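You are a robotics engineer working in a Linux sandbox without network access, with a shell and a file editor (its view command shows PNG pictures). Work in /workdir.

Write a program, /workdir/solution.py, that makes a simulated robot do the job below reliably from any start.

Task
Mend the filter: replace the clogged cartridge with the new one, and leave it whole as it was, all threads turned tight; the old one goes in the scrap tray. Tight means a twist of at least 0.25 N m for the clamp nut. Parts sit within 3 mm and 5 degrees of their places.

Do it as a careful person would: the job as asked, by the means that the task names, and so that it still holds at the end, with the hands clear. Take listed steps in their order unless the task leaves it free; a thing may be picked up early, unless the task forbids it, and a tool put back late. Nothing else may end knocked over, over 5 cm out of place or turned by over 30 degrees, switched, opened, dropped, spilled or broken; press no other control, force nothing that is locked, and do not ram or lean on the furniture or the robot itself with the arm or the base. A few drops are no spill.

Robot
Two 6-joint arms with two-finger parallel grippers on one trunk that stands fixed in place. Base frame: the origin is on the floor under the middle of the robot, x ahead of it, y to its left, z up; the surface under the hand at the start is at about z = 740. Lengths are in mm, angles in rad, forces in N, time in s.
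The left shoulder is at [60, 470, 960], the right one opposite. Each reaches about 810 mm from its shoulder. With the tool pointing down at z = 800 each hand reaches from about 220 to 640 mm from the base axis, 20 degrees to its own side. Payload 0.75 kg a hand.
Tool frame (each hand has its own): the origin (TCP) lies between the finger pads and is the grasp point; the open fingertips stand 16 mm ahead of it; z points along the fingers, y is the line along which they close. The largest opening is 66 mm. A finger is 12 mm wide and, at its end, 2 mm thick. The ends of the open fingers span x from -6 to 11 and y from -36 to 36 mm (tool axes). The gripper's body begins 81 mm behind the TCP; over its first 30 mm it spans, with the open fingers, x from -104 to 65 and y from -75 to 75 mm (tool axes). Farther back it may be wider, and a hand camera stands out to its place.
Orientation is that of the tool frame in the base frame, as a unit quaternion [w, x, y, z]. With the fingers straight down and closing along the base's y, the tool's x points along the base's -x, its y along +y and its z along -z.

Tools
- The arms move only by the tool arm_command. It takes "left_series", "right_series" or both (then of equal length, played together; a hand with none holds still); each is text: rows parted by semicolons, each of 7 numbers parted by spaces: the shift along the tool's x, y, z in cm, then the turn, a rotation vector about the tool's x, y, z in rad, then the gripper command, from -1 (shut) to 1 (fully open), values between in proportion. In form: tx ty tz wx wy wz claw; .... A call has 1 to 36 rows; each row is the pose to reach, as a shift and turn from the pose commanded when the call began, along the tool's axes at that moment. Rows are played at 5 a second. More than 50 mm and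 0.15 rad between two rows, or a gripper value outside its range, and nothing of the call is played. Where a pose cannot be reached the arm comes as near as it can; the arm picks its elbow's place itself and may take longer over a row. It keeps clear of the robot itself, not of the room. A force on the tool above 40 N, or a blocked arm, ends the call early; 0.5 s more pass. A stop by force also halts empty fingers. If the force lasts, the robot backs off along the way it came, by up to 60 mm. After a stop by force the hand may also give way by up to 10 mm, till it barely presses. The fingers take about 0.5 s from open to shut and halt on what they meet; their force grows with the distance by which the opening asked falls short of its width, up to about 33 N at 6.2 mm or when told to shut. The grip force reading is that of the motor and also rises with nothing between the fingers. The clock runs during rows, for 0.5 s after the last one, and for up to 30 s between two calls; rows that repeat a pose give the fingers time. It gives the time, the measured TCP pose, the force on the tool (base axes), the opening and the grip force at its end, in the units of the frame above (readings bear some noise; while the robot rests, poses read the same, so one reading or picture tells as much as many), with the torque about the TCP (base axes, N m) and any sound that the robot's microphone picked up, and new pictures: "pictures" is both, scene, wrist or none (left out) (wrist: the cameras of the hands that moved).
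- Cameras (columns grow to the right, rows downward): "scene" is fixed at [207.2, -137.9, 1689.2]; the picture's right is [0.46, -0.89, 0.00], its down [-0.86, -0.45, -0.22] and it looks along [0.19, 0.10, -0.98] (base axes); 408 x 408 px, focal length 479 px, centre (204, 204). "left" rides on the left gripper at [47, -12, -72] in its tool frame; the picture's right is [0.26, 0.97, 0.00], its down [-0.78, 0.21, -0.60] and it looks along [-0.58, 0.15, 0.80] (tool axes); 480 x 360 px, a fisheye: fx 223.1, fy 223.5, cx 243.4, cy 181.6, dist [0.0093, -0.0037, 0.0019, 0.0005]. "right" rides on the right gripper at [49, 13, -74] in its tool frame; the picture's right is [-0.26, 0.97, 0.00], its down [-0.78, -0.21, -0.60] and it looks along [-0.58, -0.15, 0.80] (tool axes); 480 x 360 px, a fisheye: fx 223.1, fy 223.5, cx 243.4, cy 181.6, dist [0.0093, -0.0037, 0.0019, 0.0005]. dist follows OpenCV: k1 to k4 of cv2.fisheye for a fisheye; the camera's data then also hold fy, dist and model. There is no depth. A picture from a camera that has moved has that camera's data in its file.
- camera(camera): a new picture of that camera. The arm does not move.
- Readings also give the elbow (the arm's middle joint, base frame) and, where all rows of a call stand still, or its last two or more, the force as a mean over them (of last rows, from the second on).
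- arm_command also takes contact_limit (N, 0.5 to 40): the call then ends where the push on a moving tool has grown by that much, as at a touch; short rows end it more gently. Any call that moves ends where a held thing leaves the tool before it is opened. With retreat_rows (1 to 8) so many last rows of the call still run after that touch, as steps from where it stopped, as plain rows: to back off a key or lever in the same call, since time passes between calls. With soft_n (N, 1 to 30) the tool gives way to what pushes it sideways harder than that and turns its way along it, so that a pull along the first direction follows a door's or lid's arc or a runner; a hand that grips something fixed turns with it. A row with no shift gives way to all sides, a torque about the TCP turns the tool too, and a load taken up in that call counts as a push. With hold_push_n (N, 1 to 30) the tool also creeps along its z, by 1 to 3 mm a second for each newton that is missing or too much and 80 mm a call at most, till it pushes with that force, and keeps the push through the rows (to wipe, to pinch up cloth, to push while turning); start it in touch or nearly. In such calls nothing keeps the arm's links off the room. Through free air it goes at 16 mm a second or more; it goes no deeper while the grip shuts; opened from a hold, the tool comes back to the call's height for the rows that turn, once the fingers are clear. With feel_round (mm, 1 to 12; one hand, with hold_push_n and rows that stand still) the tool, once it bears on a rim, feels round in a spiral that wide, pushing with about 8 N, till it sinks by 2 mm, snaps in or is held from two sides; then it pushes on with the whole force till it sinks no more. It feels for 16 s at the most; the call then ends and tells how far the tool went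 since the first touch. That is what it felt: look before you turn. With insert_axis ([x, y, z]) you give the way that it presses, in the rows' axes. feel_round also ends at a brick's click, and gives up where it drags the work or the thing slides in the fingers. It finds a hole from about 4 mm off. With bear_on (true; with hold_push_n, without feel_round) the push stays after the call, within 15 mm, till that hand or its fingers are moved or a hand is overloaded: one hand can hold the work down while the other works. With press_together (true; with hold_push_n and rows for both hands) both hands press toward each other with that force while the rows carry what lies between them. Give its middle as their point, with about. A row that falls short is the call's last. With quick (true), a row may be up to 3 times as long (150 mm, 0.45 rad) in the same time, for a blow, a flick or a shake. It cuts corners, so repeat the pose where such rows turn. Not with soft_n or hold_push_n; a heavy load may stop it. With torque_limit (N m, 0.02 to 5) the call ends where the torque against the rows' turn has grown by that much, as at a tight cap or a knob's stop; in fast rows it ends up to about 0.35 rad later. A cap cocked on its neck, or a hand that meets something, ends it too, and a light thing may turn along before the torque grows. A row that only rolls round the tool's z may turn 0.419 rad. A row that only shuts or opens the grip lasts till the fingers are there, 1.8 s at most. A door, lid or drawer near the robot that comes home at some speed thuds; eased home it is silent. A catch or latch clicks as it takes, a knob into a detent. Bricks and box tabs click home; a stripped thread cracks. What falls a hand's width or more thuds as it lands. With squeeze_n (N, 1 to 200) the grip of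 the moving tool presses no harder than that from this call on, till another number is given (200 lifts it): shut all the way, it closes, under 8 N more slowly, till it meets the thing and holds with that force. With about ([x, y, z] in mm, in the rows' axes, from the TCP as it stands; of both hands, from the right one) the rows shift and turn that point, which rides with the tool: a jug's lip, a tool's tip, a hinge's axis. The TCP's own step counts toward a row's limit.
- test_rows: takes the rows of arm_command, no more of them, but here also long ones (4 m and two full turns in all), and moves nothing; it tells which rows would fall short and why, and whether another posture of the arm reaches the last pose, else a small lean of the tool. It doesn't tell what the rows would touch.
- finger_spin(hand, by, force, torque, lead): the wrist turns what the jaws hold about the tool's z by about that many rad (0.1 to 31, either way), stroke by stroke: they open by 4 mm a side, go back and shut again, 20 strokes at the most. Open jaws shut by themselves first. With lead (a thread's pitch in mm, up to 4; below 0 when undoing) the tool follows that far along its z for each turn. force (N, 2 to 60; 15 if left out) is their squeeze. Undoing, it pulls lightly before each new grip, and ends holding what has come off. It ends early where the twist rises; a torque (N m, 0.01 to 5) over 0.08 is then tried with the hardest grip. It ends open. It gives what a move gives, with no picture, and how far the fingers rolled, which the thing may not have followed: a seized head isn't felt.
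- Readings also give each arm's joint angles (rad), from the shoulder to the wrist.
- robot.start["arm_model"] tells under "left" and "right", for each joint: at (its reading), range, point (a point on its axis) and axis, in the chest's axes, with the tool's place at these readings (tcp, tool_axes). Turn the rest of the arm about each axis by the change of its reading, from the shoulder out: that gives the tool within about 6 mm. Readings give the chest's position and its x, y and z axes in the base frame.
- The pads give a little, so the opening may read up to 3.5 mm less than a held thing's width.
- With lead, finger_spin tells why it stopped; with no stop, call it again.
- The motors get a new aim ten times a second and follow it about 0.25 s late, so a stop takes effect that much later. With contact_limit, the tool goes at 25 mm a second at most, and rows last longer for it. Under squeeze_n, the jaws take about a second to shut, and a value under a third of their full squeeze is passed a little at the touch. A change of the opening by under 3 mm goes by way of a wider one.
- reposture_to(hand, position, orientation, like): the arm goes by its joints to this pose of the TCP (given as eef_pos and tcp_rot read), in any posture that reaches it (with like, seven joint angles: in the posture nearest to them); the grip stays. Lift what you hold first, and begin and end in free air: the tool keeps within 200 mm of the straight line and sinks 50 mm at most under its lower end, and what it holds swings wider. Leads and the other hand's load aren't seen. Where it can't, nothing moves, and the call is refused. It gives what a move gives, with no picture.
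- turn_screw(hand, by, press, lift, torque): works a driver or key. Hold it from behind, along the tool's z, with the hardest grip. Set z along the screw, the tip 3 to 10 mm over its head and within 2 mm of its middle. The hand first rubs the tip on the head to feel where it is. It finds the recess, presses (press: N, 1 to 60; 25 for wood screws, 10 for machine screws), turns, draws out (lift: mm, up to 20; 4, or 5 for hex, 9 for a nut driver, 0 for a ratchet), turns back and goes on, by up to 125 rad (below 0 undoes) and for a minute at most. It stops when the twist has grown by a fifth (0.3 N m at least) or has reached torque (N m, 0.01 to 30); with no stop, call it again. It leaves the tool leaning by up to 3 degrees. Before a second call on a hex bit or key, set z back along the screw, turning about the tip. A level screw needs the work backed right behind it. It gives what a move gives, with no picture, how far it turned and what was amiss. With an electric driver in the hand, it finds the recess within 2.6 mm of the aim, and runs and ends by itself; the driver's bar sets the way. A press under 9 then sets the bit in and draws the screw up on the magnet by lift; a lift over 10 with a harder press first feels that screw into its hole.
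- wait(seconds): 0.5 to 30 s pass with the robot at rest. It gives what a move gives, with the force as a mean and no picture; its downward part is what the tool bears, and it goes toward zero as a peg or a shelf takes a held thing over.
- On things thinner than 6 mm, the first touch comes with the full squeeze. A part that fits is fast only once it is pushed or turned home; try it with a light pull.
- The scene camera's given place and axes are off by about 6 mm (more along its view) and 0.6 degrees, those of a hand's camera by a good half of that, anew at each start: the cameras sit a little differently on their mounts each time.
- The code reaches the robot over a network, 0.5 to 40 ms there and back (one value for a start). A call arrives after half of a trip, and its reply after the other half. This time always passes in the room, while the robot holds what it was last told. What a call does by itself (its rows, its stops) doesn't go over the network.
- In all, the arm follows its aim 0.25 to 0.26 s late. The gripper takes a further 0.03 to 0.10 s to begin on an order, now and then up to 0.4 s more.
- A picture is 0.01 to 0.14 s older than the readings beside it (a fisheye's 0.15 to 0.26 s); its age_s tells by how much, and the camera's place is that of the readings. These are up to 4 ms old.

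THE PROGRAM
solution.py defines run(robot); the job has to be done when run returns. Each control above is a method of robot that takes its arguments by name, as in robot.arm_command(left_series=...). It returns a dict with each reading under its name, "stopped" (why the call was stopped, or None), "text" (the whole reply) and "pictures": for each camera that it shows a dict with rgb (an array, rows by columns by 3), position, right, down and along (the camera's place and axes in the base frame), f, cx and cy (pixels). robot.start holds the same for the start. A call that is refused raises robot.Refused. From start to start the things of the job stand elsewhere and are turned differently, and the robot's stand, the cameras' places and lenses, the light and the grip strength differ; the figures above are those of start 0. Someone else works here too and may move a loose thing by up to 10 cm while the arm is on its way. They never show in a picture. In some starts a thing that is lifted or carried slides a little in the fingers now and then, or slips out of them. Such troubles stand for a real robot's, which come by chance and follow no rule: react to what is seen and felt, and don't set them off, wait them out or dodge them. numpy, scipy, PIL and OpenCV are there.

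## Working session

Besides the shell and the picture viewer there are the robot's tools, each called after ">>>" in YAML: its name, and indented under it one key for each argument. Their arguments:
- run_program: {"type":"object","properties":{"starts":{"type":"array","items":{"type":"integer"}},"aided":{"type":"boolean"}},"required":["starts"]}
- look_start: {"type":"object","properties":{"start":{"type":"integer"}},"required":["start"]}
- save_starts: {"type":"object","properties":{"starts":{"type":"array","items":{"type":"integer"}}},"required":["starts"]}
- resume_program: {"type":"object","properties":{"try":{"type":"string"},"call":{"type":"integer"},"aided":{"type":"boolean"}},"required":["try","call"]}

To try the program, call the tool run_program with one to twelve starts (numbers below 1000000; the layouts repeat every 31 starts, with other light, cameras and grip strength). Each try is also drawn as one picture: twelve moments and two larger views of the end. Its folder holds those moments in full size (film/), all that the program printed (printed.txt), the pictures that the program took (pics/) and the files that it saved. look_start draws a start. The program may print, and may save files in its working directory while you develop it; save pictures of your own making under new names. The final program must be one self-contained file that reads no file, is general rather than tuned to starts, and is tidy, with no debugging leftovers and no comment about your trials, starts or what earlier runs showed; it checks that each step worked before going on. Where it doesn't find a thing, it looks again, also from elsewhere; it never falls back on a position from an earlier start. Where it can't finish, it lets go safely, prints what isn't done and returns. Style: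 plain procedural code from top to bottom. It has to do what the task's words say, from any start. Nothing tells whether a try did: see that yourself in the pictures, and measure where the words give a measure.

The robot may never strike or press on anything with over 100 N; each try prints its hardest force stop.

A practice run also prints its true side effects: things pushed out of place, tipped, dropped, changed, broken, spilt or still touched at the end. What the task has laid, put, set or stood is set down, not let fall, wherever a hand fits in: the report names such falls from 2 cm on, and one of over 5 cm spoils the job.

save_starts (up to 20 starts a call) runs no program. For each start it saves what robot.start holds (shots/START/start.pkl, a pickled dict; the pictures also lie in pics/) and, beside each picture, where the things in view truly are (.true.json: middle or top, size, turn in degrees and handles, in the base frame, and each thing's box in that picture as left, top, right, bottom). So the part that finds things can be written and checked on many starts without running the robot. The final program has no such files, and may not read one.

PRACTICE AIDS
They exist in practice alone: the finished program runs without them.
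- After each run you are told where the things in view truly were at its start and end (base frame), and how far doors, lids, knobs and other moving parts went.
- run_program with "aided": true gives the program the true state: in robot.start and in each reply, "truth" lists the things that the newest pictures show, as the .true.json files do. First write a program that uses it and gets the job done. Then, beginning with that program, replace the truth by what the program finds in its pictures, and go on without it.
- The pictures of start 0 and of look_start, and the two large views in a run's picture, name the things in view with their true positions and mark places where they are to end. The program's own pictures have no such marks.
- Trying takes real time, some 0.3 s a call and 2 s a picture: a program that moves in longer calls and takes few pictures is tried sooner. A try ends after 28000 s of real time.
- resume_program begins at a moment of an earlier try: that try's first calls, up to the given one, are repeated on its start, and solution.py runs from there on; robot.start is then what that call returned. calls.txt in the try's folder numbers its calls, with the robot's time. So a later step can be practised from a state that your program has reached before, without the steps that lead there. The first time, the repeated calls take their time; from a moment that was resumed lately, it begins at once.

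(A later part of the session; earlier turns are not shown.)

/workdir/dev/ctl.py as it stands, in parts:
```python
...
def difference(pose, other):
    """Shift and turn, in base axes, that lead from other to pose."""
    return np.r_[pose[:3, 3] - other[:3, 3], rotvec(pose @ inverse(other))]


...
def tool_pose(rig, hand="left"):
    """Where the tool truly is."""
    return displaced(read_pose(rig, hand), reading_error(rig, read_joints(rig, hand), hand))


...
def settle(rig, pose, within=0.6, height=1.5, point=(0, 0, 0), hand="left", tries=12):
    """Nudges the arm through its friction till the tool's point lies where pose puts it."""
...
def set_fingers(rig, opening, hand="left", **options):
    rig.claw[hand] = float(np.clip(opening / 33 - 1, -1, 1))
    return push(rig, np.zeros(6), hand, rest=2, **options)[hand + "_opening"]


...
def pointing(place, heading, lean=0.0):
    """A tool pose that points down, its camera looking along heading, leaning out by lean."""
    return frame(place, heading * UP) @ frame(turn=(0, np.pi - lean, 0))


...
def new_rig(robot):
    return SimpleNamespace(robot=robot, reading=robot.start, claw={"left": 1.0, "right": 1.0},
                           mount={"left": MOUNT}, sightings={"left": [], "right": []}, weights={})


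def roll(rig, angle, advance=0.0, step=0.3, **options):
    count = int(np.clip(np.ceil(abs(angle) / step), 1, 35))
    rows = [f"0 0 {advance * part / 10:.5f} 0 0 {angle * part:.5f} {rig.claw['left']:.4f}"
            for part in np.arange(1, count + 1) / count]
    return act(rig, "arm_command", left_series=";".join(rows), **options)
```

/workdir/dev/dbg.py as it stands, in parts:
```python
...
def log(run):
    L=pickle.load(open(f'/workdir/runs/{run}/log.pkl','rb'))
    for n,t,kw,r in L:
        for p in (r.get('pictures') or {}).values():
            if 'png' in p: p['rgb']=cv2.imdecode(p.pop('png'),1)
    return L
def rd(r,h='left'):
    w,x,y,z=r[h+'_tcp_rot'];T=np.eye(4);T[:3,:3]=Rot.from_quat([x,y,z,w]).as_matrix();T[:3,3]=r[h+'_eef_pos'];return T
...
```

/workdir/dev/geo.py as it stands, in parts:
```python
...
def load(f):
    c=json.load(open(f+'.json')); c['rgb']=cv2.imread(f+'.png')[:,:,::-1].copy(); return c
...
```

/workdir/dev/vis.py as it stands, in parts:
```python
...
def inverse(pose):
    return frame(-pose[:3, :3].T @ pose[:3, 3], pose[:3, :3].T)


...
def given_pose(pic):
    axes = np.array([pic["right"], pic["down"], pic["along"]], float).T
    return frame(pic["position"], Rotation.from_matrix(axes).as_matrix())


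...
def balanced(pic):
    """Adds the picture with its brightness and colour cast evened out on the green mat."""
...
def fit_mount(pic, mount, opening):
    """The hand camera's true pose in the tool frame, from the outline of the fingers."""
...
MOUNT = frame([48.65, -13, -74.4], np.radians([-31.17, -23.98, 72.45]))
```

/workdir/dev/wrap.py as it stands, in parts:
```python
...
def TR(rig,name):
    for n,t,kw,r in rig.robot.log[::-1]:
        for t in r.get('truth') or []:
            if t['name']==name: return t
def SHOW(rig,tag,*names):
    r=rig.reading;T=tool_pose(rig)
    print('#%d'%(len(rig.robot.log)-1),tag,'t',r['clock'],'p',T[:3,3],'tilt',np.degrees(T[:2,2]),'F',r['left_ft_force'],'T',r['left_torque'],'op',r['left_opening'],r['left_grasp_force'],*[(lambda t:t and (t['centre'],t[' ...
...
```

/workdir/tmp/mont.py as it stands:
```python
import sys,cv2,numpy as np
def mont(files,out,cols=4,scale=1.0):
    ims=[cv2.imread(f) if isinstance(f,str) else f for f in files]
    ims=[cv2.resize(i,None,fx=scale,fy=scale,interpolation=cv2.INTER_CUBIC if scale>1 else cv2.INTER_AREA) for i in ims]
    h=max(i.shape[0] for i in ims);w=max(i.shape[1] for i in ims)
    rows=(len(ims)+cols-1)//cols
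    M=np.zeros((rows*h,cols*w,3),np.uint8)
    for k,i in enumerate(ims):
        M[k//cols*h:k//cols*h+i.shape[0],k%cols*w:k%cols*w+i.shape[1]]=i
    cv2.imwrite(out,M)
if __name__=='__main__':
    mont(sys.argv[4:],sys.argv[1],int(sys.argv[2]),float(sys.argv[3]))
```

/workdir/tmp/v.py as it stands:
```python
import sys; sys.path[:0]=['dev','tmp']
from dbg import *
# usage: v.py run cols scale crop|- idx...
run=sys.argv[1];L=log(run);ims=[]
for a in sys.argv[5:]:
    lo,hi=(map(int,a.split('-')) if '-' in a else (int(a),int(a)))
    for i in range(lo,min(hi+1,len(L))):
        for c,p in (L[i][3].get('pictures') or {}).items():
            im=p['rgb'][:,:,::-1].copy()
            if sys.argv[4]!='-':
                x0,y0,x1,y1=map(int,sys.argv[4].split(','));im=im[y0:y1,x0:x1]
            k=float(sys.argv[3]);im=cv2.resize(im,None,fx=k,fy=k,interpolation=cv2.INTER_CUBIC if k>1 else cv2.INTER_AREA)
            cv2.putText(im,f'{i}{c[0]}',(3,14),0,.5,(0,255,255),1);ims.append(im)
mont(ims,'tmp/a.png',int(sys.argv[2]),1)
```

>>> resume_program:
  try: "009_start3"
  call: 409
  aided: true

```text
start 3: the program ran to its end; ended at 461 s after 40 calls; force stops 0; side effects: cf knob is still touched; picture: runs/012_start3/film.png
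truly, at the start (base frame, mm): new cartridge middle [461.0, 250.0, 770.0], turned -98.0 degrees; filter dome middle [415.0, 60.0, 818.0], turned -90.0 degrees; clamp nut middle [415.0, 60.0, 870.0], turned -90.0 degrees; clogged cartridge middle [415.0, 60.0, 818.0], turned -90.0 degrees; scrap top [415.0, -120.0, 744.0], turned -90.0 degrees; scrap tray middle [415.0, -120.0, 757.0], turned -90.0 degrees; yellow hose plug middle [410.0, 409.0, 748.0], turned 90.0 degrees; red hose plug middle [370.0, 409.0, 748.0], turned 90.0 degrees; white hose plug middle [330.0, 409.0, 748.0], turned 90.0 degrees; blue hose plug middle [290.0, 409.0, 748.0], turned 90.0 degrees; green hose plug middle [250.0, 409.0, 748.0], turned 90.0 degrees; filter leaflet middle [683.0, 150.0, 873.0], turned -79.0 degrees; orange work t-shirt middle [359.0, -459.0, 782.0], its own corners (two of the hem, then the upper outer ends) [[404.0, -364.0, 742.0], [257.0, -430.0, 742.0], [264.0, -481.0, 753.0], [408.0, -425.0, 741.0]], the middle of its top edge [264.0, -498.0, 742.0], 13% lying open
truly, at the end (base frame, mm): new cartridge middle [416.0, 59.0, 818.0], turned -119.0 degrees; filter dome middle [415.0, 60.0, 818.0], turned -88.0 degrees; clamp nut middle [415.0, 60.0, 878.0], turned -112.0 degrees; clogged cartridge middle [375.0, 259.0, 770.0], turned -77.0 degrees; scrap top [415.0, -120.0, 744.0], turned -90.0 degrees; scrap tray middle [415.0, -120.0, 757.0], turned -90.0 degrees; filter leaflet middle [683.0, 150.0, 873.0], turned -79.0 degrees; orange work t-shirt middle [359.0, -459.0, 782.0], its own corners (two of the hem, then the upper outer ends) [[404.0, -364.0, 742.0], [257.0, -430.0, 742.0], [264.0, -481.0, 753.0], [408.0, -425.0, 741.0]], the middle of its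 top edge [264.0, -498.0, 742.0], 13% lying open; yellow hose plug middle [410.0, 409.0, 748.0], turned 90.0 degrees; red hose plug middle [370.0, 409.0, 748.0], turned 90.0 degrees
#40 -0.3 q6 0.571 t 461.2 p [415.93  60.33 887.08] tilt [ 1.29 -1.04] F [0.2, -0.6, 1.7] T [0.09, -0.03, -0.1] op 37.0 33.4 ([415.0, 60.0, 878.0], -112.0, 0)
```

```bash
cd /workdir; cut -c1-200 runs/012_start3/out.txt | head -70
```

```text
#2 0.0 q6 -0.016 t 446.3 p [415.62  59.84 886.92] tilt [ 1.05 -1.18] F [-3.0, 3.2, -3.3] T [-0.13, -0.05, 0.0] op 36.2 32.7 ([415.0, 60.0, 877.0], -125.0, 0)
#4 0.0 q6 -0.016 t 447.0 p [415.62  59.84 886.92] tilt [ 1.05 -1.18] F [-2.1, 2.2, -2.0] T [-0.07, -0.06, 0.01] op 36.2 32.6 ([415.0, 60.0, 877.0], -125.0, 0)
#6 -0.1 q6 0.052 t 447.8 p [415.91  59.64 886.92] tilt [ 1.18 -1.19] F [2.9, -2.9, 3.6] T [0.13, 0.0, -0.62] op 36.2 33.1 ([415.0, 60.0, 877.0], -123.0, 0)
#8 -0.1 q6 0.154 t 448.6 p [416.02  59.83 886.85] tilt [ 1.27 -1.17] F [3.9, -1.3, 5.2] T [0.14, 0.05, -0.68] op 36.8 33.0 ([415.0, 60.0, 877.0], -123.0, 0)
#10 -0.1 q6 0.257 t 449.3 p [416.99  59.4  886.83] tilt [ 1.5  -1.44] F [6.3, -4.3, 4.7] T [0.08, 0.03, -0.54] op 36.9 32.8 ([415.0, 60.0, 877.0], -123.0, 0)
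#12 -0.1 q6 0.365 t 450.2 p [415.33  60.44 887.15] tilt [ 1.13 -1.04] F [-2.3, 2.9, -2.0] T [0.09, -0.07, -0.42] op 37.0 32.7 ([415.0, 60.0, 877.0], -123.0, 0)
#14 0.1 q6 0.291 t 451.0 p [415.32  60.34 887.05] tilt [ 1.09 -1.05] F [-1.4, 1.6, 1.3] T [0.13, 0.1, 0.07] op 37.0 32.8 ([415.0, 60.0, 877.0], -128.0, 0)
#16 0.1 q6 0.194 t 451.7 p [415.21  60.25 887.13] tilt [ 0.98 -1.17] F [-0.5, 0.3, 0.6] T [-0.01, 0.12, 0.07] op 37.0 32.7 ([415.0, 60.0, 877.0], -133.0, 0)
#18 0.1 q6 0.094 t 452.5 p [415.11  60.25 887.11] tilt [ 1.   -1.22] F [-3.6, 3.7, -2.9] T [-0.31, 0.3, 0.1] op 37.0 32.9 ([415.0, 60.0, 877.0], -139.0, 0)
#20 0.1 q6 -0.003 t 453.3 p [415.01  60.16 887.11] tilt [ 0.91 -1.24] F [-4.4, 5.2, -2.7] T [-0.32, 0.25, 0.1] op 37.0 32.7 ([415.0, 60.0, 877.0], -145.0, 0)
#22 0.1 q6 -0.105 t 454.1 p [414.9   60.06 887.09] tilt [ 0.71 -1.19] F [-3.9, 4.1, -3.2] T [-0.27, 0.22, 0.09] op 37.0 33.0 ([415.0, 60.0, 877.0], -150.0, 0)
#24 0.1 q6 -0.201 t 454.8 p [414.9   59.96 887.09] tilt [ 0.78 -1.16] F [-2.0, 2.7, -1.4] T [-0.19, 0.47, 0.05] op 37.0 32.8 ([415.0, 60.0, 877.0], -156.0, 0)
#26 0.1 q6 -0.298 t 455.6 p [414.79  59.76 886.79] tilt [ 0.68 -1.18] F [1.0, -2.4, 0.6] T [-0.13, 0.49, 0.09] op 37.0 32.4 ([415.0, 60.0, 877.0], -162.0, 0)
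#28 0.3 q6 -0.599 t 456.4 p [414.4   59.77 886.8 ] tilt [ 0.69 -1.21] F [-0.9, 0.3, -0.8] T [-0.07, 0.37, 0.08] op 37.0 32.7 ([415.0, 60.0, 877.0], -179.0, 0)
#30 0.3 q6 -0.906 t 457.2 p [413.91  59.67 886.89] tilt [ 0.66 -1.17] F [1.5, -1.1, 3.4] T [0.16, 0.39, 0.06] op 37.0 33.0 ([415.0, 60.0, 877.0], 163.0, 0)
#32 -0.3 q6 -0.632 t 458.0 p [414.32  59.66 887.01] tilt [ 0.87 -1.11] F [-0.1, -0.3, 2.9] T [0.07, -0.12, -0.1] op 37.0 33.0 ([415.0, 60.0, 877.0], 179.0, 0)
#34 -0.3 q6 -0.332 t 458.8 p [414.73  59.85 887.03] tilt [ 0.94 -1.11] F [0.1, 0.3, 0.3] T [0.17, -0.33, -0.09] op 37.0 33.1 ([415.0, 60.0, 877.0], -164.0, 0)
#36 -0.3 q6 -0.026 t 459.6 p [415.04  59.95 886.95] tilt [ 1.07 -1.07] F [0.3, -0.1, 0.9] T [0.28, -0.33, -0.05] op 36.9 33.1 ([415.0, 60.0, 877.0], -146.0, 0)
#38 -0.3 q6 0.276 t 460.4 p [415.23  60.24 886.96] tilt [ 1.1  -0.94] F [1.5, -3.0, 2.7] T [0.38, -0.18, -0.06] op 36.9 32.3 ([415.0, 60.0, 877.0], -129.0, 0)
#40 -0.3 q6 0.571 t 461.2 p [415.93  60.33 887.08] tilt [ 1.29 -1.04] F [0.2, -0.6, 1.7] T [0.09, -0.03, -0.1] op 37.0 33.4 ([415.0, 60.0, 878.0], -112.0, 0)
```

```bash
cd /workdir; cat > dev/e7.py <<'EOF'

def run(robot):
    rig = new_rig(robot); rig.claw["left"] = -1
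    rig.mount, rig.sightings, rig.weights = _pk.load(open('/workdir/tmp/s6.pkl','rb'))
    c = np.array([415., 60, 740]); n = "clamp nut"
    def pic(t): robot.camera(camera="left"); SHOW(rig, t + " q6 %.3f" % rig.reading["left_joint angles"][6], n)
    for k in range(12):
        r = roll(rig, rig.reading["left_joint angles"][6] + 2.5, torque_limit=0.25, advance=1.0); pic("fwd")
        if r["stopped"]: break
        set_fingers(rig, 52)
        roll(rig, rig.reading["left_joint angles"][6] - 2.5, step=0.4)
        T = tool_pose(rig); hh = np.arctan2(-T[1, 0], -T[0, 0])
        z = TR(rig, "clamp nut")["centre"][2] + 12
        settle(rig, pointing([c[0], c[1], z], hh), 1.5, 3)
        set_fingers(rig, 0)
    for k in range(6):
        roll(rig, 0.03); pic("more")
    set_fingers(rig, 52); pic("open"); print(TR(rig,"filter dome"))
    T = tool_pose(rig); hh = np.arctan2(-T[1, 0], -T[0, 0])
    settle(rig, pointing([c[0], c[1], 877], hh), 1, 2); set_fingers(rig, 0)
    for k in range(5):
        roll(rig, 0.03); pic("deep")
    set_fingers(rig, 52); set_fingers(rig, 0)
    for k in range(12):
        roll(rig, -0.012); pic("undo")
EOF
cat dev/vis.py dev/ctl.py dev/e7.py dev/wrap.py > solution.py
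```

```text
(no output)
```

>>> resume_program:
  try: "009_start3"
  call: 409
  aided: true

```text
start 3: the program ran to its end; ended at 556 s after 104 calls; force stops 0; side effects: cf knob is still touched; picture: runs/013_start3/film.png
truly, at the start (base frame, mm): new cartridge middle [461.0, 250.0, 770.0], turned -98.0 degrees; filter dome middle [415.0, 60.0, 818.0], turned -90.0 degrees; clamp nut middle [415.0, 60.0, 870.0], turned -90.0 degrees; clogged cartridge middle [415.0, 60.0, 818.0], turned -90.0 degrees; scrap top [415.0, -120.0, 744.0], turned -90.0 degrees; scrap tray middle [415.0, -120.0, 757.0], turned -90.0 degrees; yellow hose plug middle [410.0, 409.0, 748.0], turned 90.0 degrees; red hose plug middle [370.0, 409.0, 748.0], turned 90.0 degrees; white hose plug middle [330.0, 409.0, 748.0], turned 90.0 degrees; blue hose plug middle [290.0, 409.0, 748.0], turned 90.0 degrees; green hose plug middle [250.0, 409.0, 748.0], turned 90.0 degrees; filter leaflet middle [683.0, 150.0, 873.0], turned -79.0 degrees; orange work t-shirt middle [359.0, -459.0, 782.0], its own corners (two of the hem, then the upper outer ends) [[404.0, -364.0, 742.0], [257.0, -430.0, 742.0], [264.0, -481.0, 753.0], [408.0, -425.0, 741.0]], the middle of its top edge [264.0, -498.0, 742.0], 13% lying open
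truly, at the end (base frame, mm): new cartridge middle [416.0, 59.0, 818.0], turned -119.0 degrees; filter dome middle [415.0, 60.0, 818.0], turned -88.0 degrees; clamp nut middle [415.0, 60.0, 870.0], turned -152.0 degrees; clogged cartridge middle [375.0, 259.0, 770.0], turned -77.0 degrees; scrap top [415.0, -120.0, 744.0], turned -90.0 degrees; scrap tray middle [415.0, -120.0, 757.0], turned -90.0 degrees; filter leaflet middle [683.0, 150.0, 873.0], turned -79.0 degrees; orange work t-shirt middle [359.0, -459.0, 782.0], its own corners (two of the hem, then the upper outer ends) [[404.0, -364.0, 742.0], [257.0, -430.0, 742.0], [264.0, -481.0, 753.0], [408.0, -425.0, 741.0]], the middle of its top edge [264.0, -498.0, 742.0], 13% lying open; yellow hose plug middle [410.0, 409.0, 748.0], turned 90.0 degrees; red hose plug middle [370.0, 409.0, 748.0], turned 90.0 degrees; blue hose plug middle [290.0, 409.0, 748.0], turned 90.0 degrees; green hose plug middle [250.0, 409.0, 748.0], turned 90.0 degrees
#104 undo q6 1.438 t 556.0 p [413.78  60.2  875.59] tilt [-0.19  0.38] F [1.0, -1.8, 3.8] T [0.27, 0.13, -0.36] op 36.7 31.6 ([415.0, 60.0, 870.0], -152.0, 0)
```

```bash
cd /workdir; cut -c1-200 runs/013_start3/out.txt | grep -v settled| head -70
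```

```text
#2 fwd q6 -2.489 t 448.7 p [412.69  61.1  886.6 ] tilt [ 0.54 -0.87] F [-5.3, 6.3, 1.5] T [-0.38, 0.12, 0.08] op 36.2 33.1 ([415.0, 60.0, 877.0], 93.0, 0)
#8 fwd q6 -2.487 t 459.2 p [415.3   60.92 888.64] tilt [ 0.27 -0.37] F [-2.4, 3.1, 0.2] T [0.11, 0.09, 0.07] op 36.9 33.3 ([415.0, 60.0, 876.0], 167.0, 0)
#13 fwd q6 -2.478 t 469.1 p [416.18  60.41 887.73] tilt [ 0.39 -0.39] F [2.1, -2.0, 2.9] T [0.13, 0.14, 0.07] op 36.3 33.3 ([415.0, 60.0, 875.0], -115.0, 0)
#19 fwd q6 -2.484 t 479.6 p [414.59  61.03 886.15] tilt [ 0.07 -0.12] F [-2.2, 1.7, -0.5] T [0.18, 0.09, 0.08] op 37.1 32.7 ([415.0, 60.0, 874.0], -40.0, 0)
#24 fwd q6 -2.482 t 489.5 p [415.48  60.6  884.86] tilt [ 0.3  -0.15] F [0.8, -1.4, 1.2] T [0.23, 0.09, 0.12] op 36.3 33.0 ([415.0, 60.0, 873.0], 35.0, 0)
#29 fwd q6 -2.480 t 499.4 p [415.78  60.51 884.36] tilt [ 0.3  -0.15] F [3.0, -3.5, 2.9] T [0.1, -0.05, 0.08] op 36.9 33.1 ([415.0, 60.0, 872.0], 112.0, 0)
#34 fwd q6 -2.480 t 509.1 p [415.27  60.71 883.27] tilt [ 0.08 -0.01] F [3.4, -2.7, 3.8] T [0.28, 0.03, 0.07] op 36.3 32.5 ([415.0, 60.0, 871.0], -173.0, 0)
#39 fwd q6 -2.482 t 518.9 p [414.65  60.91 878.85] tilt [-0.04 -0.01] F [0.8, -1.1, 0.3] T [0.14, 0.08, 0.07] op 37.0 32.7 ([415.0, 60.0, 870.0], -99.0, 0)
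   #45 arm_command stopped in row 5 (left hand): the torque grew by the amount asked; the commanded pose is now the measured one ['stopped in row 5 (left hand): the torque grew by the amount asked; th
#46 fwd q6 1.614 t 527.7 p [412.72  59.21 882.9 ] tilt [0.02 0.24] F [0.2, 0.1, 0.8] T [0.0, 0.04, -0.59] op 36.7 32.6 ([415.0, 60.0, 870.0], -152.0, 0)
#48 more q6 1.621 t 528.5 p [412.82  59.31 882.88] tilt [-0.07  0.19] F [0.4, -1.3, 1.4] T [0.08, -0.06, 0.28] op 36.2 32.9 ([415.0, 60.0, 870.0], -152.0, 0)
#50 more q6 1.600 t 529.3 p [412.81  59.62 882.96] tilt [-0.2   0.17] F [-4.8, 4.0, 0.7] T [-0.1, -0.08, 0.42] op 36.2 33.1 ([415.0, 60.0, 870.0], -152.0, 0)
#52 more q6 1.573 t 530.0 p [413.19  59.82 882.63] tilt [-0.42  0.01] F [-1.7, -0.3, 0.8] T [-0.19, -0.13, 0.49] op 36.2 33.3 ([415.0, 60.0, 870.0], -152.0, 0)
#54 more q6 1.546 t 530.8 p [413.39  60.02 882.64] tilt [-0.34  0.07] F [-1.3, 0.8, 1.0] T [-0.1, -0.05, 0.62] op 36.2 33.0 ([415.0, 60.0, 870.0], -152.0, 0)
#56 more q6 1.520 t 531.6 p [413.6   60.22 882.66] tilt [-0.27  0.14] F [-1.2, -0.4, 1.0] T [0.05, 0.06, 0.65] op 36.2 32.4 ([415.0, 60.0, 870.0], -152.0, 0)
#58 more q6 1.496 t 532.3 p [413.6   60.32 882.66] tilt [-0.16  0.09] F [-2.1, 0.1, 1.5] T [0.09, 0.05, 0.68] op 36.5 32.7 ([415.0, 60.0, 870.0], -153.0, 0)
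#60 open q6 1.466 t 533.7 p [413.22  61.13 882.78] tilt [-0.37  0.3 ] F [-3.5, 3.9, -0.4] T [-0.04, 0.0, 0.07] op 52.4 0.0 ([415.0, 60.0, 870.0], -153.0, 0)
{'name': 'filter dome', 'centre': [415.0, 60.0, 818.0], 'size': [58.0, 58.0, 76.0], 'yaw': -88.0, 'tilt': 0, 'foot_top_z': [780.0, 856.0]}
#70 deep q6 1.464 t 541.0 p [414.34  60.8  875.86] tilt [-0.24  0.22] F [-5.4, 3.3, 0.3] T [-0.14, -0.14, 0.67] op 36.1 32.9 ([415.0, 60.0, 870.0], -153.0, 0)
#72 deep q6 1.435 t 541.8 p [414.04  60.52 875.86] tilt [-0.53  0.29] F [-5.5, 4.2, -0.6] T [-0.12, -0.13, 0.71] op 36.2 32.6 ([415.0, 60.0, 870.0], -153.0, 0)
#74 deep q6 1.407 t 542.6 p [413.63  60.21 875.94] tilt [-0.56  0.33] F [-1.8, -0.6, 2.1] T [-0.1, -0.09, 0.67] op 36.5 33.4 ([415.0, 60.0, 870.0], -153.0, 0)
#76 deep q6 1.379 t 543.4 p [413.25  60.02 875.95] tilt [-0.56  0.24] F [-1.5, 0.3, 2.6] T [-0.02, -0.05, 0.64] op 36.4 33.3 ([415.0, 60.0, 870.0], -154.0, 0)
#78 deep q6 1.342 t 544.1 p [412.84  59.62 875.83] tilt [-0.72  0.26] F [0.2, -2.0, 6.1] T [0.2, 0.02, 0.6] op 36.4 33.0 ([415.0, 60.0, 870.0], -154.0, 0)
#82 undo q6 1.325 t 547.6 p [413.46  60.2  875.67] tilt [-0.36  0.13] F [-1.5, 3.0, 0.3] T [-0.19, -0.09, -0.11] op 36.7 33.4 ([415.0, 60.0, 870.0], -154.0, 0)
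#84 undo q6 1.325 t 548.3 p [413.46  60.2  875.67] tilt [-0.36  0.13] F [-0.7, 1.6, -0.1] T [-0.18, -0.08, -0.33] op 36.7 32.6 ([415.0, 60.0, 870.0], -154.0, 0)
#86 undo q6 1.330 t 549.1 p [413.46  60.3  875.67] tilt [-0.38  0.24] F [-3.8, 4.3, -0.4] T [-0.17, -0.07, -0.49] op 36.7 33.5 ([415.0, 60.0, 870.0], -154.0, 0)
#88 undo q6 1.342 t 549.9 p [413.46  60.3  875.67] tilt [-0.36  0.23] F [-3.3, 3.7, 0.0] T [-0.13, 0.0, -0.49] op 36.7 32.8 ([415.0, 60.0, 870.0], -153.0, 0)
#90 undo q6 1.353 t 550.6 p [413.46  60.3  875.67] tilt [-0.35  0.22] F [-4.7, 6.2, 0.4] T [-0.17, -0.02, -0.5] op 36.3 32.7 ([415.0, 60.0, 870.0], -153.0, 0)
#92 undo q6 1.367 t 551.4 p [413.56  60.2  875.67] tilt [-0.33  0.2 ] F [-4.0, 3.9, 0.2] T [-0.16, -0.03, -0.47] op 36.3 32.5 ([415.0, 60.0, 870.0], -153.0, 0)
#94 undo q6 1.379 t 552.2 p [413.57  60.3  875.69] tilt [-0.34  0.3 ] F [-3.3, 3.8, 0.2] T [-0.1, -0.04, -0.41] op 36.3 33.3 ([415.0, 60.0, 870.0], -153.0, 0)
#96 undo q6 1.395 t 553.0 p [413.66  60.3  875.69] tilt [-0.22  0.32] F [-2.7, 3.6, 0.2] T [-0.1, -0.07, -0.45] op 36.3 32.7 ([415.0, 60.0, 870.0], -153.0, 0)
#98 undo q6 1.408 t 553.7 p [413.77  60.4  875.69] tilt [-0.23  0.41] F [-2.2, 4.2, 0.7] T [-0.13, -0.03, -0.43] op 36.3 32.8 ([415.0, 60.0, 870.0], -152.0, 0)
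#100 undo q6 1.429 t 554.5 p [413.68  60.3  875.69] tilt [-0.2   0.39] F [-3.2, 3.9, -0.6] T [-0.04, -0.08, -0.23] op 36.7 32.2 ([415.0, 60.0, 870.0], -152.0, 0)
#102 undo q6 1.435 t 555.3 p [413.68  60.2  875.69] tilt [-0.19  0.38] F [-3.4, 4.1, -0.6] T [-0.13, -0.04, -0.4] op 36.7 32.2 ([415.0, 60.0, 870.0], -152.0, 0)
#104 undo q6 1.438 t 556.0 p [413.78  60.2  875.59] tilt [-0.19  0.38] F [1.0, -1.8, 3.8] T [0.27, 0.13, -0.36] op 36.7 31.6 ([415.0, 60.0, 870.0], -152.0, 0)
```

```bash
cd /workdir
python3 - <<'EOF'
import sys; sys.path[:0]=['dev','tmp']
from dbg import *
L=log('009_start3')
h=np.arctan2(60-470,355);B=np.array([[np.cos(h),np.sin(h),0],[-np.sin(h),np.cos(h),0],[0,0,1]])
last=L[0][3]
for i,(n,t,kw,r) in enumerate(L):
    if n=='arm_command' and (14<=i<=32 or 57<=i<=75 or 100<=i<=118):
        row=np.array(kw['left_series'].split(';')[-1].split(),float);T=rd(last)
        print(i,'cmd',(B@T[:3,:3]@row[:3]*10).round(1),(B@T[:3,:3]@row[3:6]*1000).round(0),'pos',(B@(np.array(r['left_eef_pos'])-[415,60,740])).round(1),'dq',((np.array(r['left_joint angles'])-last['left_joint angles'])*1000).round().astype(int)[[0,1,3,4,5,6]])
    if 'left_eef_pos' in r: last=r
EOF
```

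```text
14 cmd [ 115.6 -158.2   17.5] [   1.  -28. -371.] pos [  0.9  -5.3 217. ] dq [ 365  298 -604  -12  264   12]
17 cmd [ -0.4   2.7 -25.9] [-17.  11.  -0.] pos [  4.4  -3.9 195.8] dq [ -7  18  42  14 -60 -20]
18 cmd [-3.2  1.1 -5.2] [-2.  9.  7.] pos [  0.3  -2.  184.4] dq [ -5   1  35   4 -19   0]
19 cmd [ 0.3 -0.4  3.9] [ 2. -1.  3.] pos [ -1.6  -2.  184.2] dq [ 0 -1  2  0  9  0]
20 cmd [ 1.9 -0.4  4. ] [ 1. -7.  3.] pos [  0.3  -1.8 191.5] dq [  0   0 -23   0  15   1]
21 cmd [ 0.3 -0.6 -1.8] [ 1. -2.  2.] pos [  1.5  -1.6 191.6] dq [ 0  0 -1  0 -5  0]
22 cmd [-0.7 -0.8 -1.9] [0. 2. 2.] pos [  2.8  -1.6 191.1] dq [ 0  0  1  0 -8  0]
23 cmd [-1.8 -0.7 -1.5] [0. 5. 1.] pos [  1.3  -1.7 185.9] dq [ 0  1 16 -2 -9  4]
24 cmd [-0.6 -0.7  2.7] [-1.  1. -1.] pos [ -0.3  -1.4 185.6] dq [0 0 2 0 5 8]
25 cmd [ 0.8 -0.9  2.9] [ 1. -5. -6.] pos [ -2.2  -1.6 185.7] dq [ 0 -1  0  0 11  2]
26 cmd [ 2.4 -0.8  2.8] [-0. -9. -6.] pos [  0.8  -1.6 193.3] dq [  0   0 -23   0  10   0]
27 cmd [-0.1 -0.8 -3.2] [ 0. -1. -4.] pos [  2.6  -1.6 193.6] dq [ 0  0 -2  0 -7 -5]
28 cmd [-1.6 -0.8 -3.5] [-1.  4. -2.] pos [  2.6  -1.9 187.6] dq [  1   0  18   0 -19  -2]
29 cmd [-1.6 -0.5  1.3] [-1.  4. -2.] pos [ -0.6  -3.4 184.3] dq [ 2  0 12  0  2  0]
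32 cmd [  1.8   1.9 -93.2] [ 5. -9. 12.] pos [ -0.4  -3.9 183.9] dq [ 0  0  2  0 -7  0]
57 cmd [92.  86.5 20.6] [ -2. -30. 174.] pos [  2.4  -7.5 232.8] dq [-180  301 -616    4  267   -2]
60 cmd [ -1.2   4.8 -25.1] [ 6. 17. 13.] pos [  4.2  -3.  210.2] dq [ -7  14  52  -4 -55   1]
61 cmd [-2.5  0.3 -3.5] [ 1.  5. -0.] pos [  2.3  -2.5 201.9] dq [  0   0  27  -2 -18   0]
62 cmd [-0.8 -0.1  3.2] [-0. -1.  0.] pos [  0.9  -2.5 200.4] dq [0 0 3 0 2 0]
63 cmd [ 0.4 -0.1  4.4] [ 0. -5.  0.] pos [ -0.7  -2.5 204.2] dq [  0   0 -10   0  19   0]
64 cmd [ 1.8 -0.1  1.3] [  1. -10.   0.] pos [  0.5  -2.2 204.7] dq [ 0  0 -2  0 -5  0]
65 cmd [ 0.7 -0.4  0.9] [ 0. -5.  0.] pos [  0.7  -2.1 204.9] dq [0 0 0 0 0 0]
66 cmd [ 0.5 -0.4  0.8] [ 0. -5.  0.] pos [  3.   -2.6 204.4] dq [  0  -1   2   2 -14   0]
67 cmd [-1.5  0.   1.2] [ 1.  2. -1.] pos [  2.   -2.4 205.6] dq [-2 -6  7  0  0  0]
68 cmd [-0.7 -0.2  0.2] [ 1.  2. -1.] pos [  0.1  -2.5 206.4] dq [ 0  0 -2  0 10  0]
69 cmd [ 1.  -0.1 -0.4] [ 2. -3.  0.] pos [  1.4  -1.2 204.8] dq [  0  -3   9  -7 -17   0]
70 cmd [-0.1 -1.2  0.8] [-3.  2.  0.] pos [  0.6  -1.7 205. ] dq [0 0 1 2 5 2]
71 cmd [ 0.5 -0.8  0.7] [-2.  1. -3.] pos [  0.4  -2.1 209.2] dq [  0   0 -14   3  14   0]
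72 cmd [ 0.6 -0.4 -2.7] [ 0.  1. -2.] pos [  0.6  -2.1 209.4] dq [ 0 -2  0  0  0  0]
75 cmd [   0.7   -0.1 -109.7] [ 3.  1. 12.] pos [  7.   -2.1 127.4] dq [   2   58  172    0 -248    0]
100 cmd [176.9   6.5  12.4] [-16. -17. -13.] pos [  2.5 -10.2 184.6] dq [  -5  564 -990   11  398  -10]
103 cmd [ -2.6   7.8 -23.1] [-1. 12. 13.] pos [  2.7  -1.6 166.4] dq [-15  11  44   3 -53  -7]
104 cmd [-2.2 -0.6 -5.3] [1. 8. 0.] pos [  1.2  -1.3 161. ] dq [-2  2 12  0 -7 -2]
105 cmd [-0.9 -0.8 -1. ] [1. 2. 0.] pos [ -0.8  -1.5 157.5] dq [ 0  0 12  0 -3  0]
106 cmd [ 0.7 -0.6  1.8] [ 1. -1.  0.] pos [ -1.7  -1.5 158.2] dq [  0   5 -14   0  17   0]
107 cmd [ 1.5 -0.7  1.2] [ 1. -8.  1.] pos [  0.2  -1.5 158.5] dq [ 0  2 -1  0 -5  0]
108 cmd [-0.  -0.7  1. ] [ 1. -4.  0.] pos [  0.5  -1.5 158.9] dq [ 0  0 -2  0  0  2]
109 cmd [-0.3 -0.7  0.7] [ 1. -4.  0.] pos [  1.9  -1.  157.2] dq [  0   1   5  -1 -14   2]
110 cmd [-1.5 -1.1  2. ] [ 1.  1. -2.] pos [ -0.3  -0.1 154. ] dq [ 0 -1 11 -6 -2  2]
111 cmd [ 0.4 -1.8  4.6] [-2. -3. -2.] pos [ -2.1  -1.1 154.2] dq [2 0 0 0 7 1]
112 cmd [ 1.8 -1.1  4.4] [-3. -7. -2.] pos [ -1.8  -2.1 156.9] dq [ 1 -2 -7  2  9  2]
113 cmd [ 1.6 -0.2  2.3] [-2. -9. -2.] pos [ -1.1  -3.8 158.4] dq [ 0  0 -4  7  2  0]
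114 cmd [1.  1.2 1.1] [ 4. -7. -2.] pos [  1.4  -3.6 160.9] dq [ 0  0 -9  0 -4  0]
115 cmd [-1.   1.  -0.9] [ 3.  1. -2.] pos [  3.   -2.8 162.5] dq [  0  -5   6  -5 -10  -2]
118 cmd [ -2.6   0.1 -32.9] [-3. 13.  2.] pos [  2.3  -3.  154.5] dq [  2  -2  33   2 -36  -3]
```

```bash
cd /workdir; python3 tmp/v.py 009_start3 4 1.3 90,10,400,350 44 48 52 56 59 74 83 87
```

```text
(no output)
```

View /workdir/tmp/a.png

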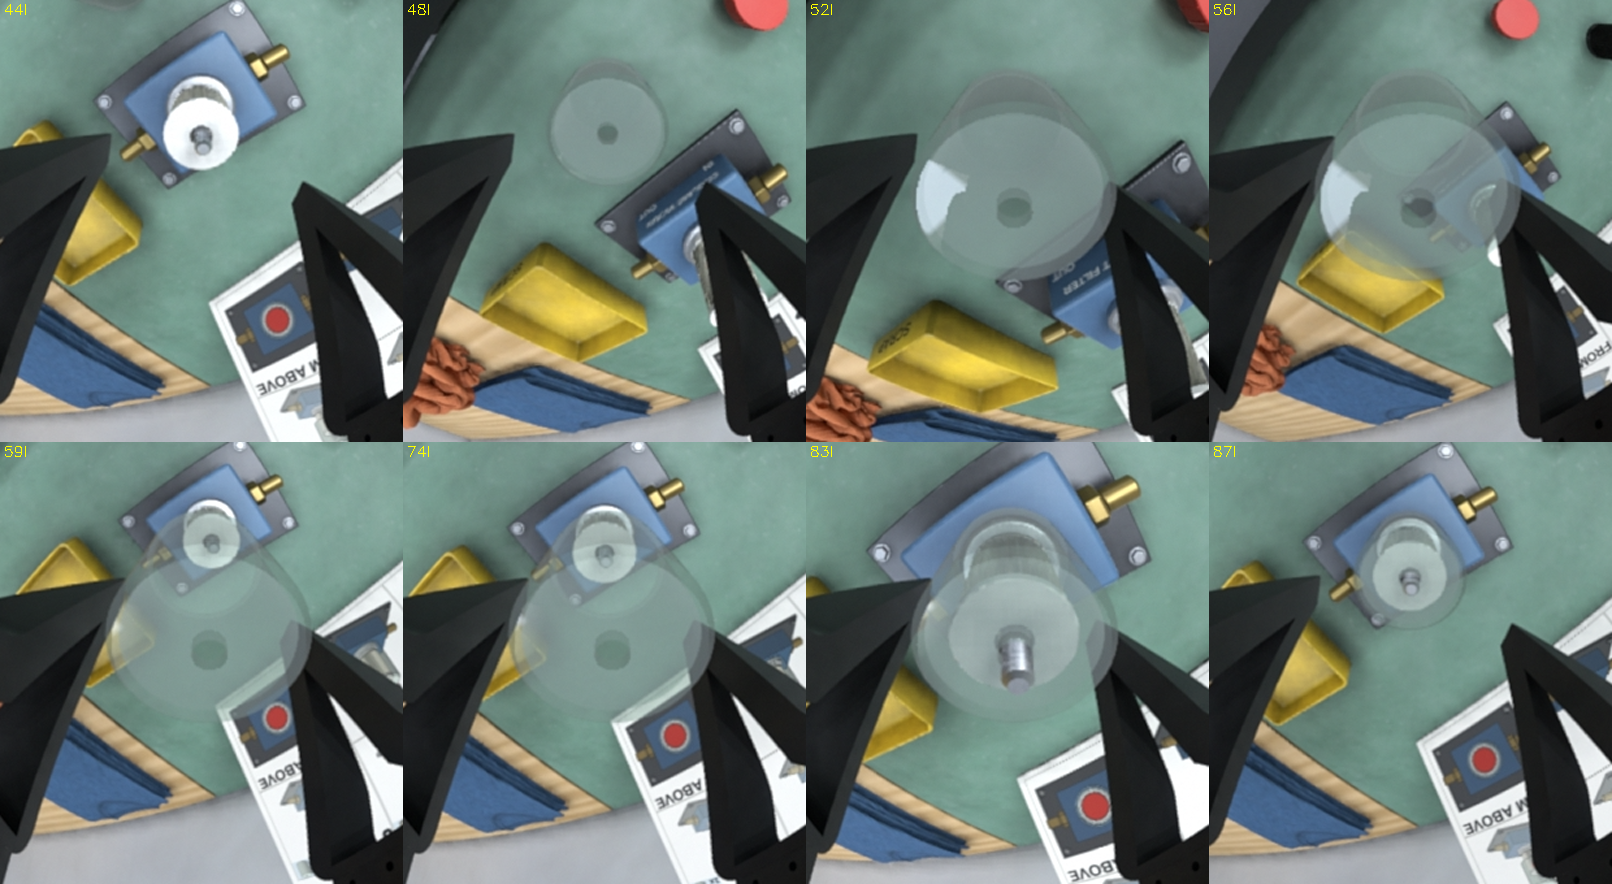

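```bash
cd /workdir; cat > tmp/m.py <<'EOF'
import sys; sys.path[:0]=['dev','tmp']
exec(open('dev/vis.py').read()+open('dev/ctl.py').read())
from dbg import *
for s in range(12):
    S=pickle.load(open(f'shots/{s}/start.pkl','rb'));pic=balanced(S['pictures']['left'])
    G=inverse(rd(S))@given_pose(pic);k=[1,1,1,57,57,57]
    a,sa=fit_mount(pic,MOUNT,S['left_opening']);b,sb=fit_mount(pic,G,S['left_opening'])
    print(s,'given',difference(G,MOUNT)*k,'%.2f'%sa,difference(a,MOUNT)*k,'%.2f'%sb,difference(b,a)*k,round(pic['f'],1))
EOF
python3 tmp/m.py
```

```text
0 given [-0.88  0.66  2.47  0.04  0.   -0.05] 0.95 [ 2.86 -2.52 -7.23  0.05 -0.01 -0.19] 0.95 [-0.    0.01  0.01  0.01 -0.   -0.  ] 223.1
1 given [-1.23 -0.15  0.07  0.02  0.09 -0.13] 1.00 [-1.71  2.58  0.55 -0.17 -0.03  0.03] 0.98 [-0.09 -0.08 -0.04 -0.03  0.06 -0.03] 223.1
2 given [-0.43  0.75 -0.01 -0.04  0.09  0.06] 0.94 [-0.93  0.39 -0.21  0.17 -0.06 -0.2 ] 0.94 [-0.07  0.01 -0.05 -0.    0.06  0.01] 223.1
3 given [-0.43  0.85  0.13  0.02 -0.02 -0.03] 0.89 [-6.4  -0.47  4.74 -0.1  -0.07  0.05] 0.89 [ 0.01  0.01  0.    0.01 -0.01 -0.  ] 223.1
4 given [ 0.91 -0.35  0.19 -0.03 -0.05 -0.05] 0.92 [ 3.32 -0.09 -4.26  0.13  0.01 -0.25] 0.92 [ 0.04 -0.07  0.05 -0.03 -0.04 -0.02] 223.1
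5 given [-0.23  0.85  0.18 -0.02 -0.18 -0.02] 0.82 [-1.27  0.06  0.11  0.07  0.04 -0.15] 0.82 [ 0.15 -0.02  0.14  0.   -0.13 -0.02] 223.1
6 given [-0.43  1.05 -0.01  0.02 -0.09  0.07] 0.86 [-3.75  2.8   1.67 -0.37 -0.08  0.25] 0.86 [ 0.07  0.09  0.04  0.04 -0.05  0.03] 223.1
7 given [-1.08 -0.4   0.03  0.07 -0.04 -0.14] 0.85 [-0.67  0.29 -1.93 -0.23 -0.15  0.3 ] 0.85 [ 0.02 -0.09  0.11 -0.   -0.02 -0.07] 223.1
8 given [-1.03 -0.35  0.02  0.02 -0.01 -0.  ] 0.92 [-0.5  -0.75 -1.35  0.06 -0.08 -0.26] 0.92 [-0.    0.01 -0.01  0.01  0.    0.  ] 223.1
9 given [ 0.69  0.05 -0.01  0.11 -0.06 -0.01] 1.00 [-3.43 -1.05  3.06 -0.2   0.1   0.02] 1.00 [ 0.07  0.14  0.    0.07 -0.05  0.03] 223.1
10 given [ 0.57  0.99  0.18 -0.02 -0.03  0.06] 0.95 [-1.47  0.2  -2.01 -0.04 -0.08  0.  ] 0.95 [ 0.04  0.04  0.01  0.01 -0.03  0.02] 223.1
11 given [-0.88  0.4   0.1  -0.07  0.02 -0.04] 0.89 [ 0.58  0.72 -1.88 -0.12 -0.07  0.04] 0.89 [-0.04 -0.09  0.01 -0.05  0.02 -0.03] 223.1
```

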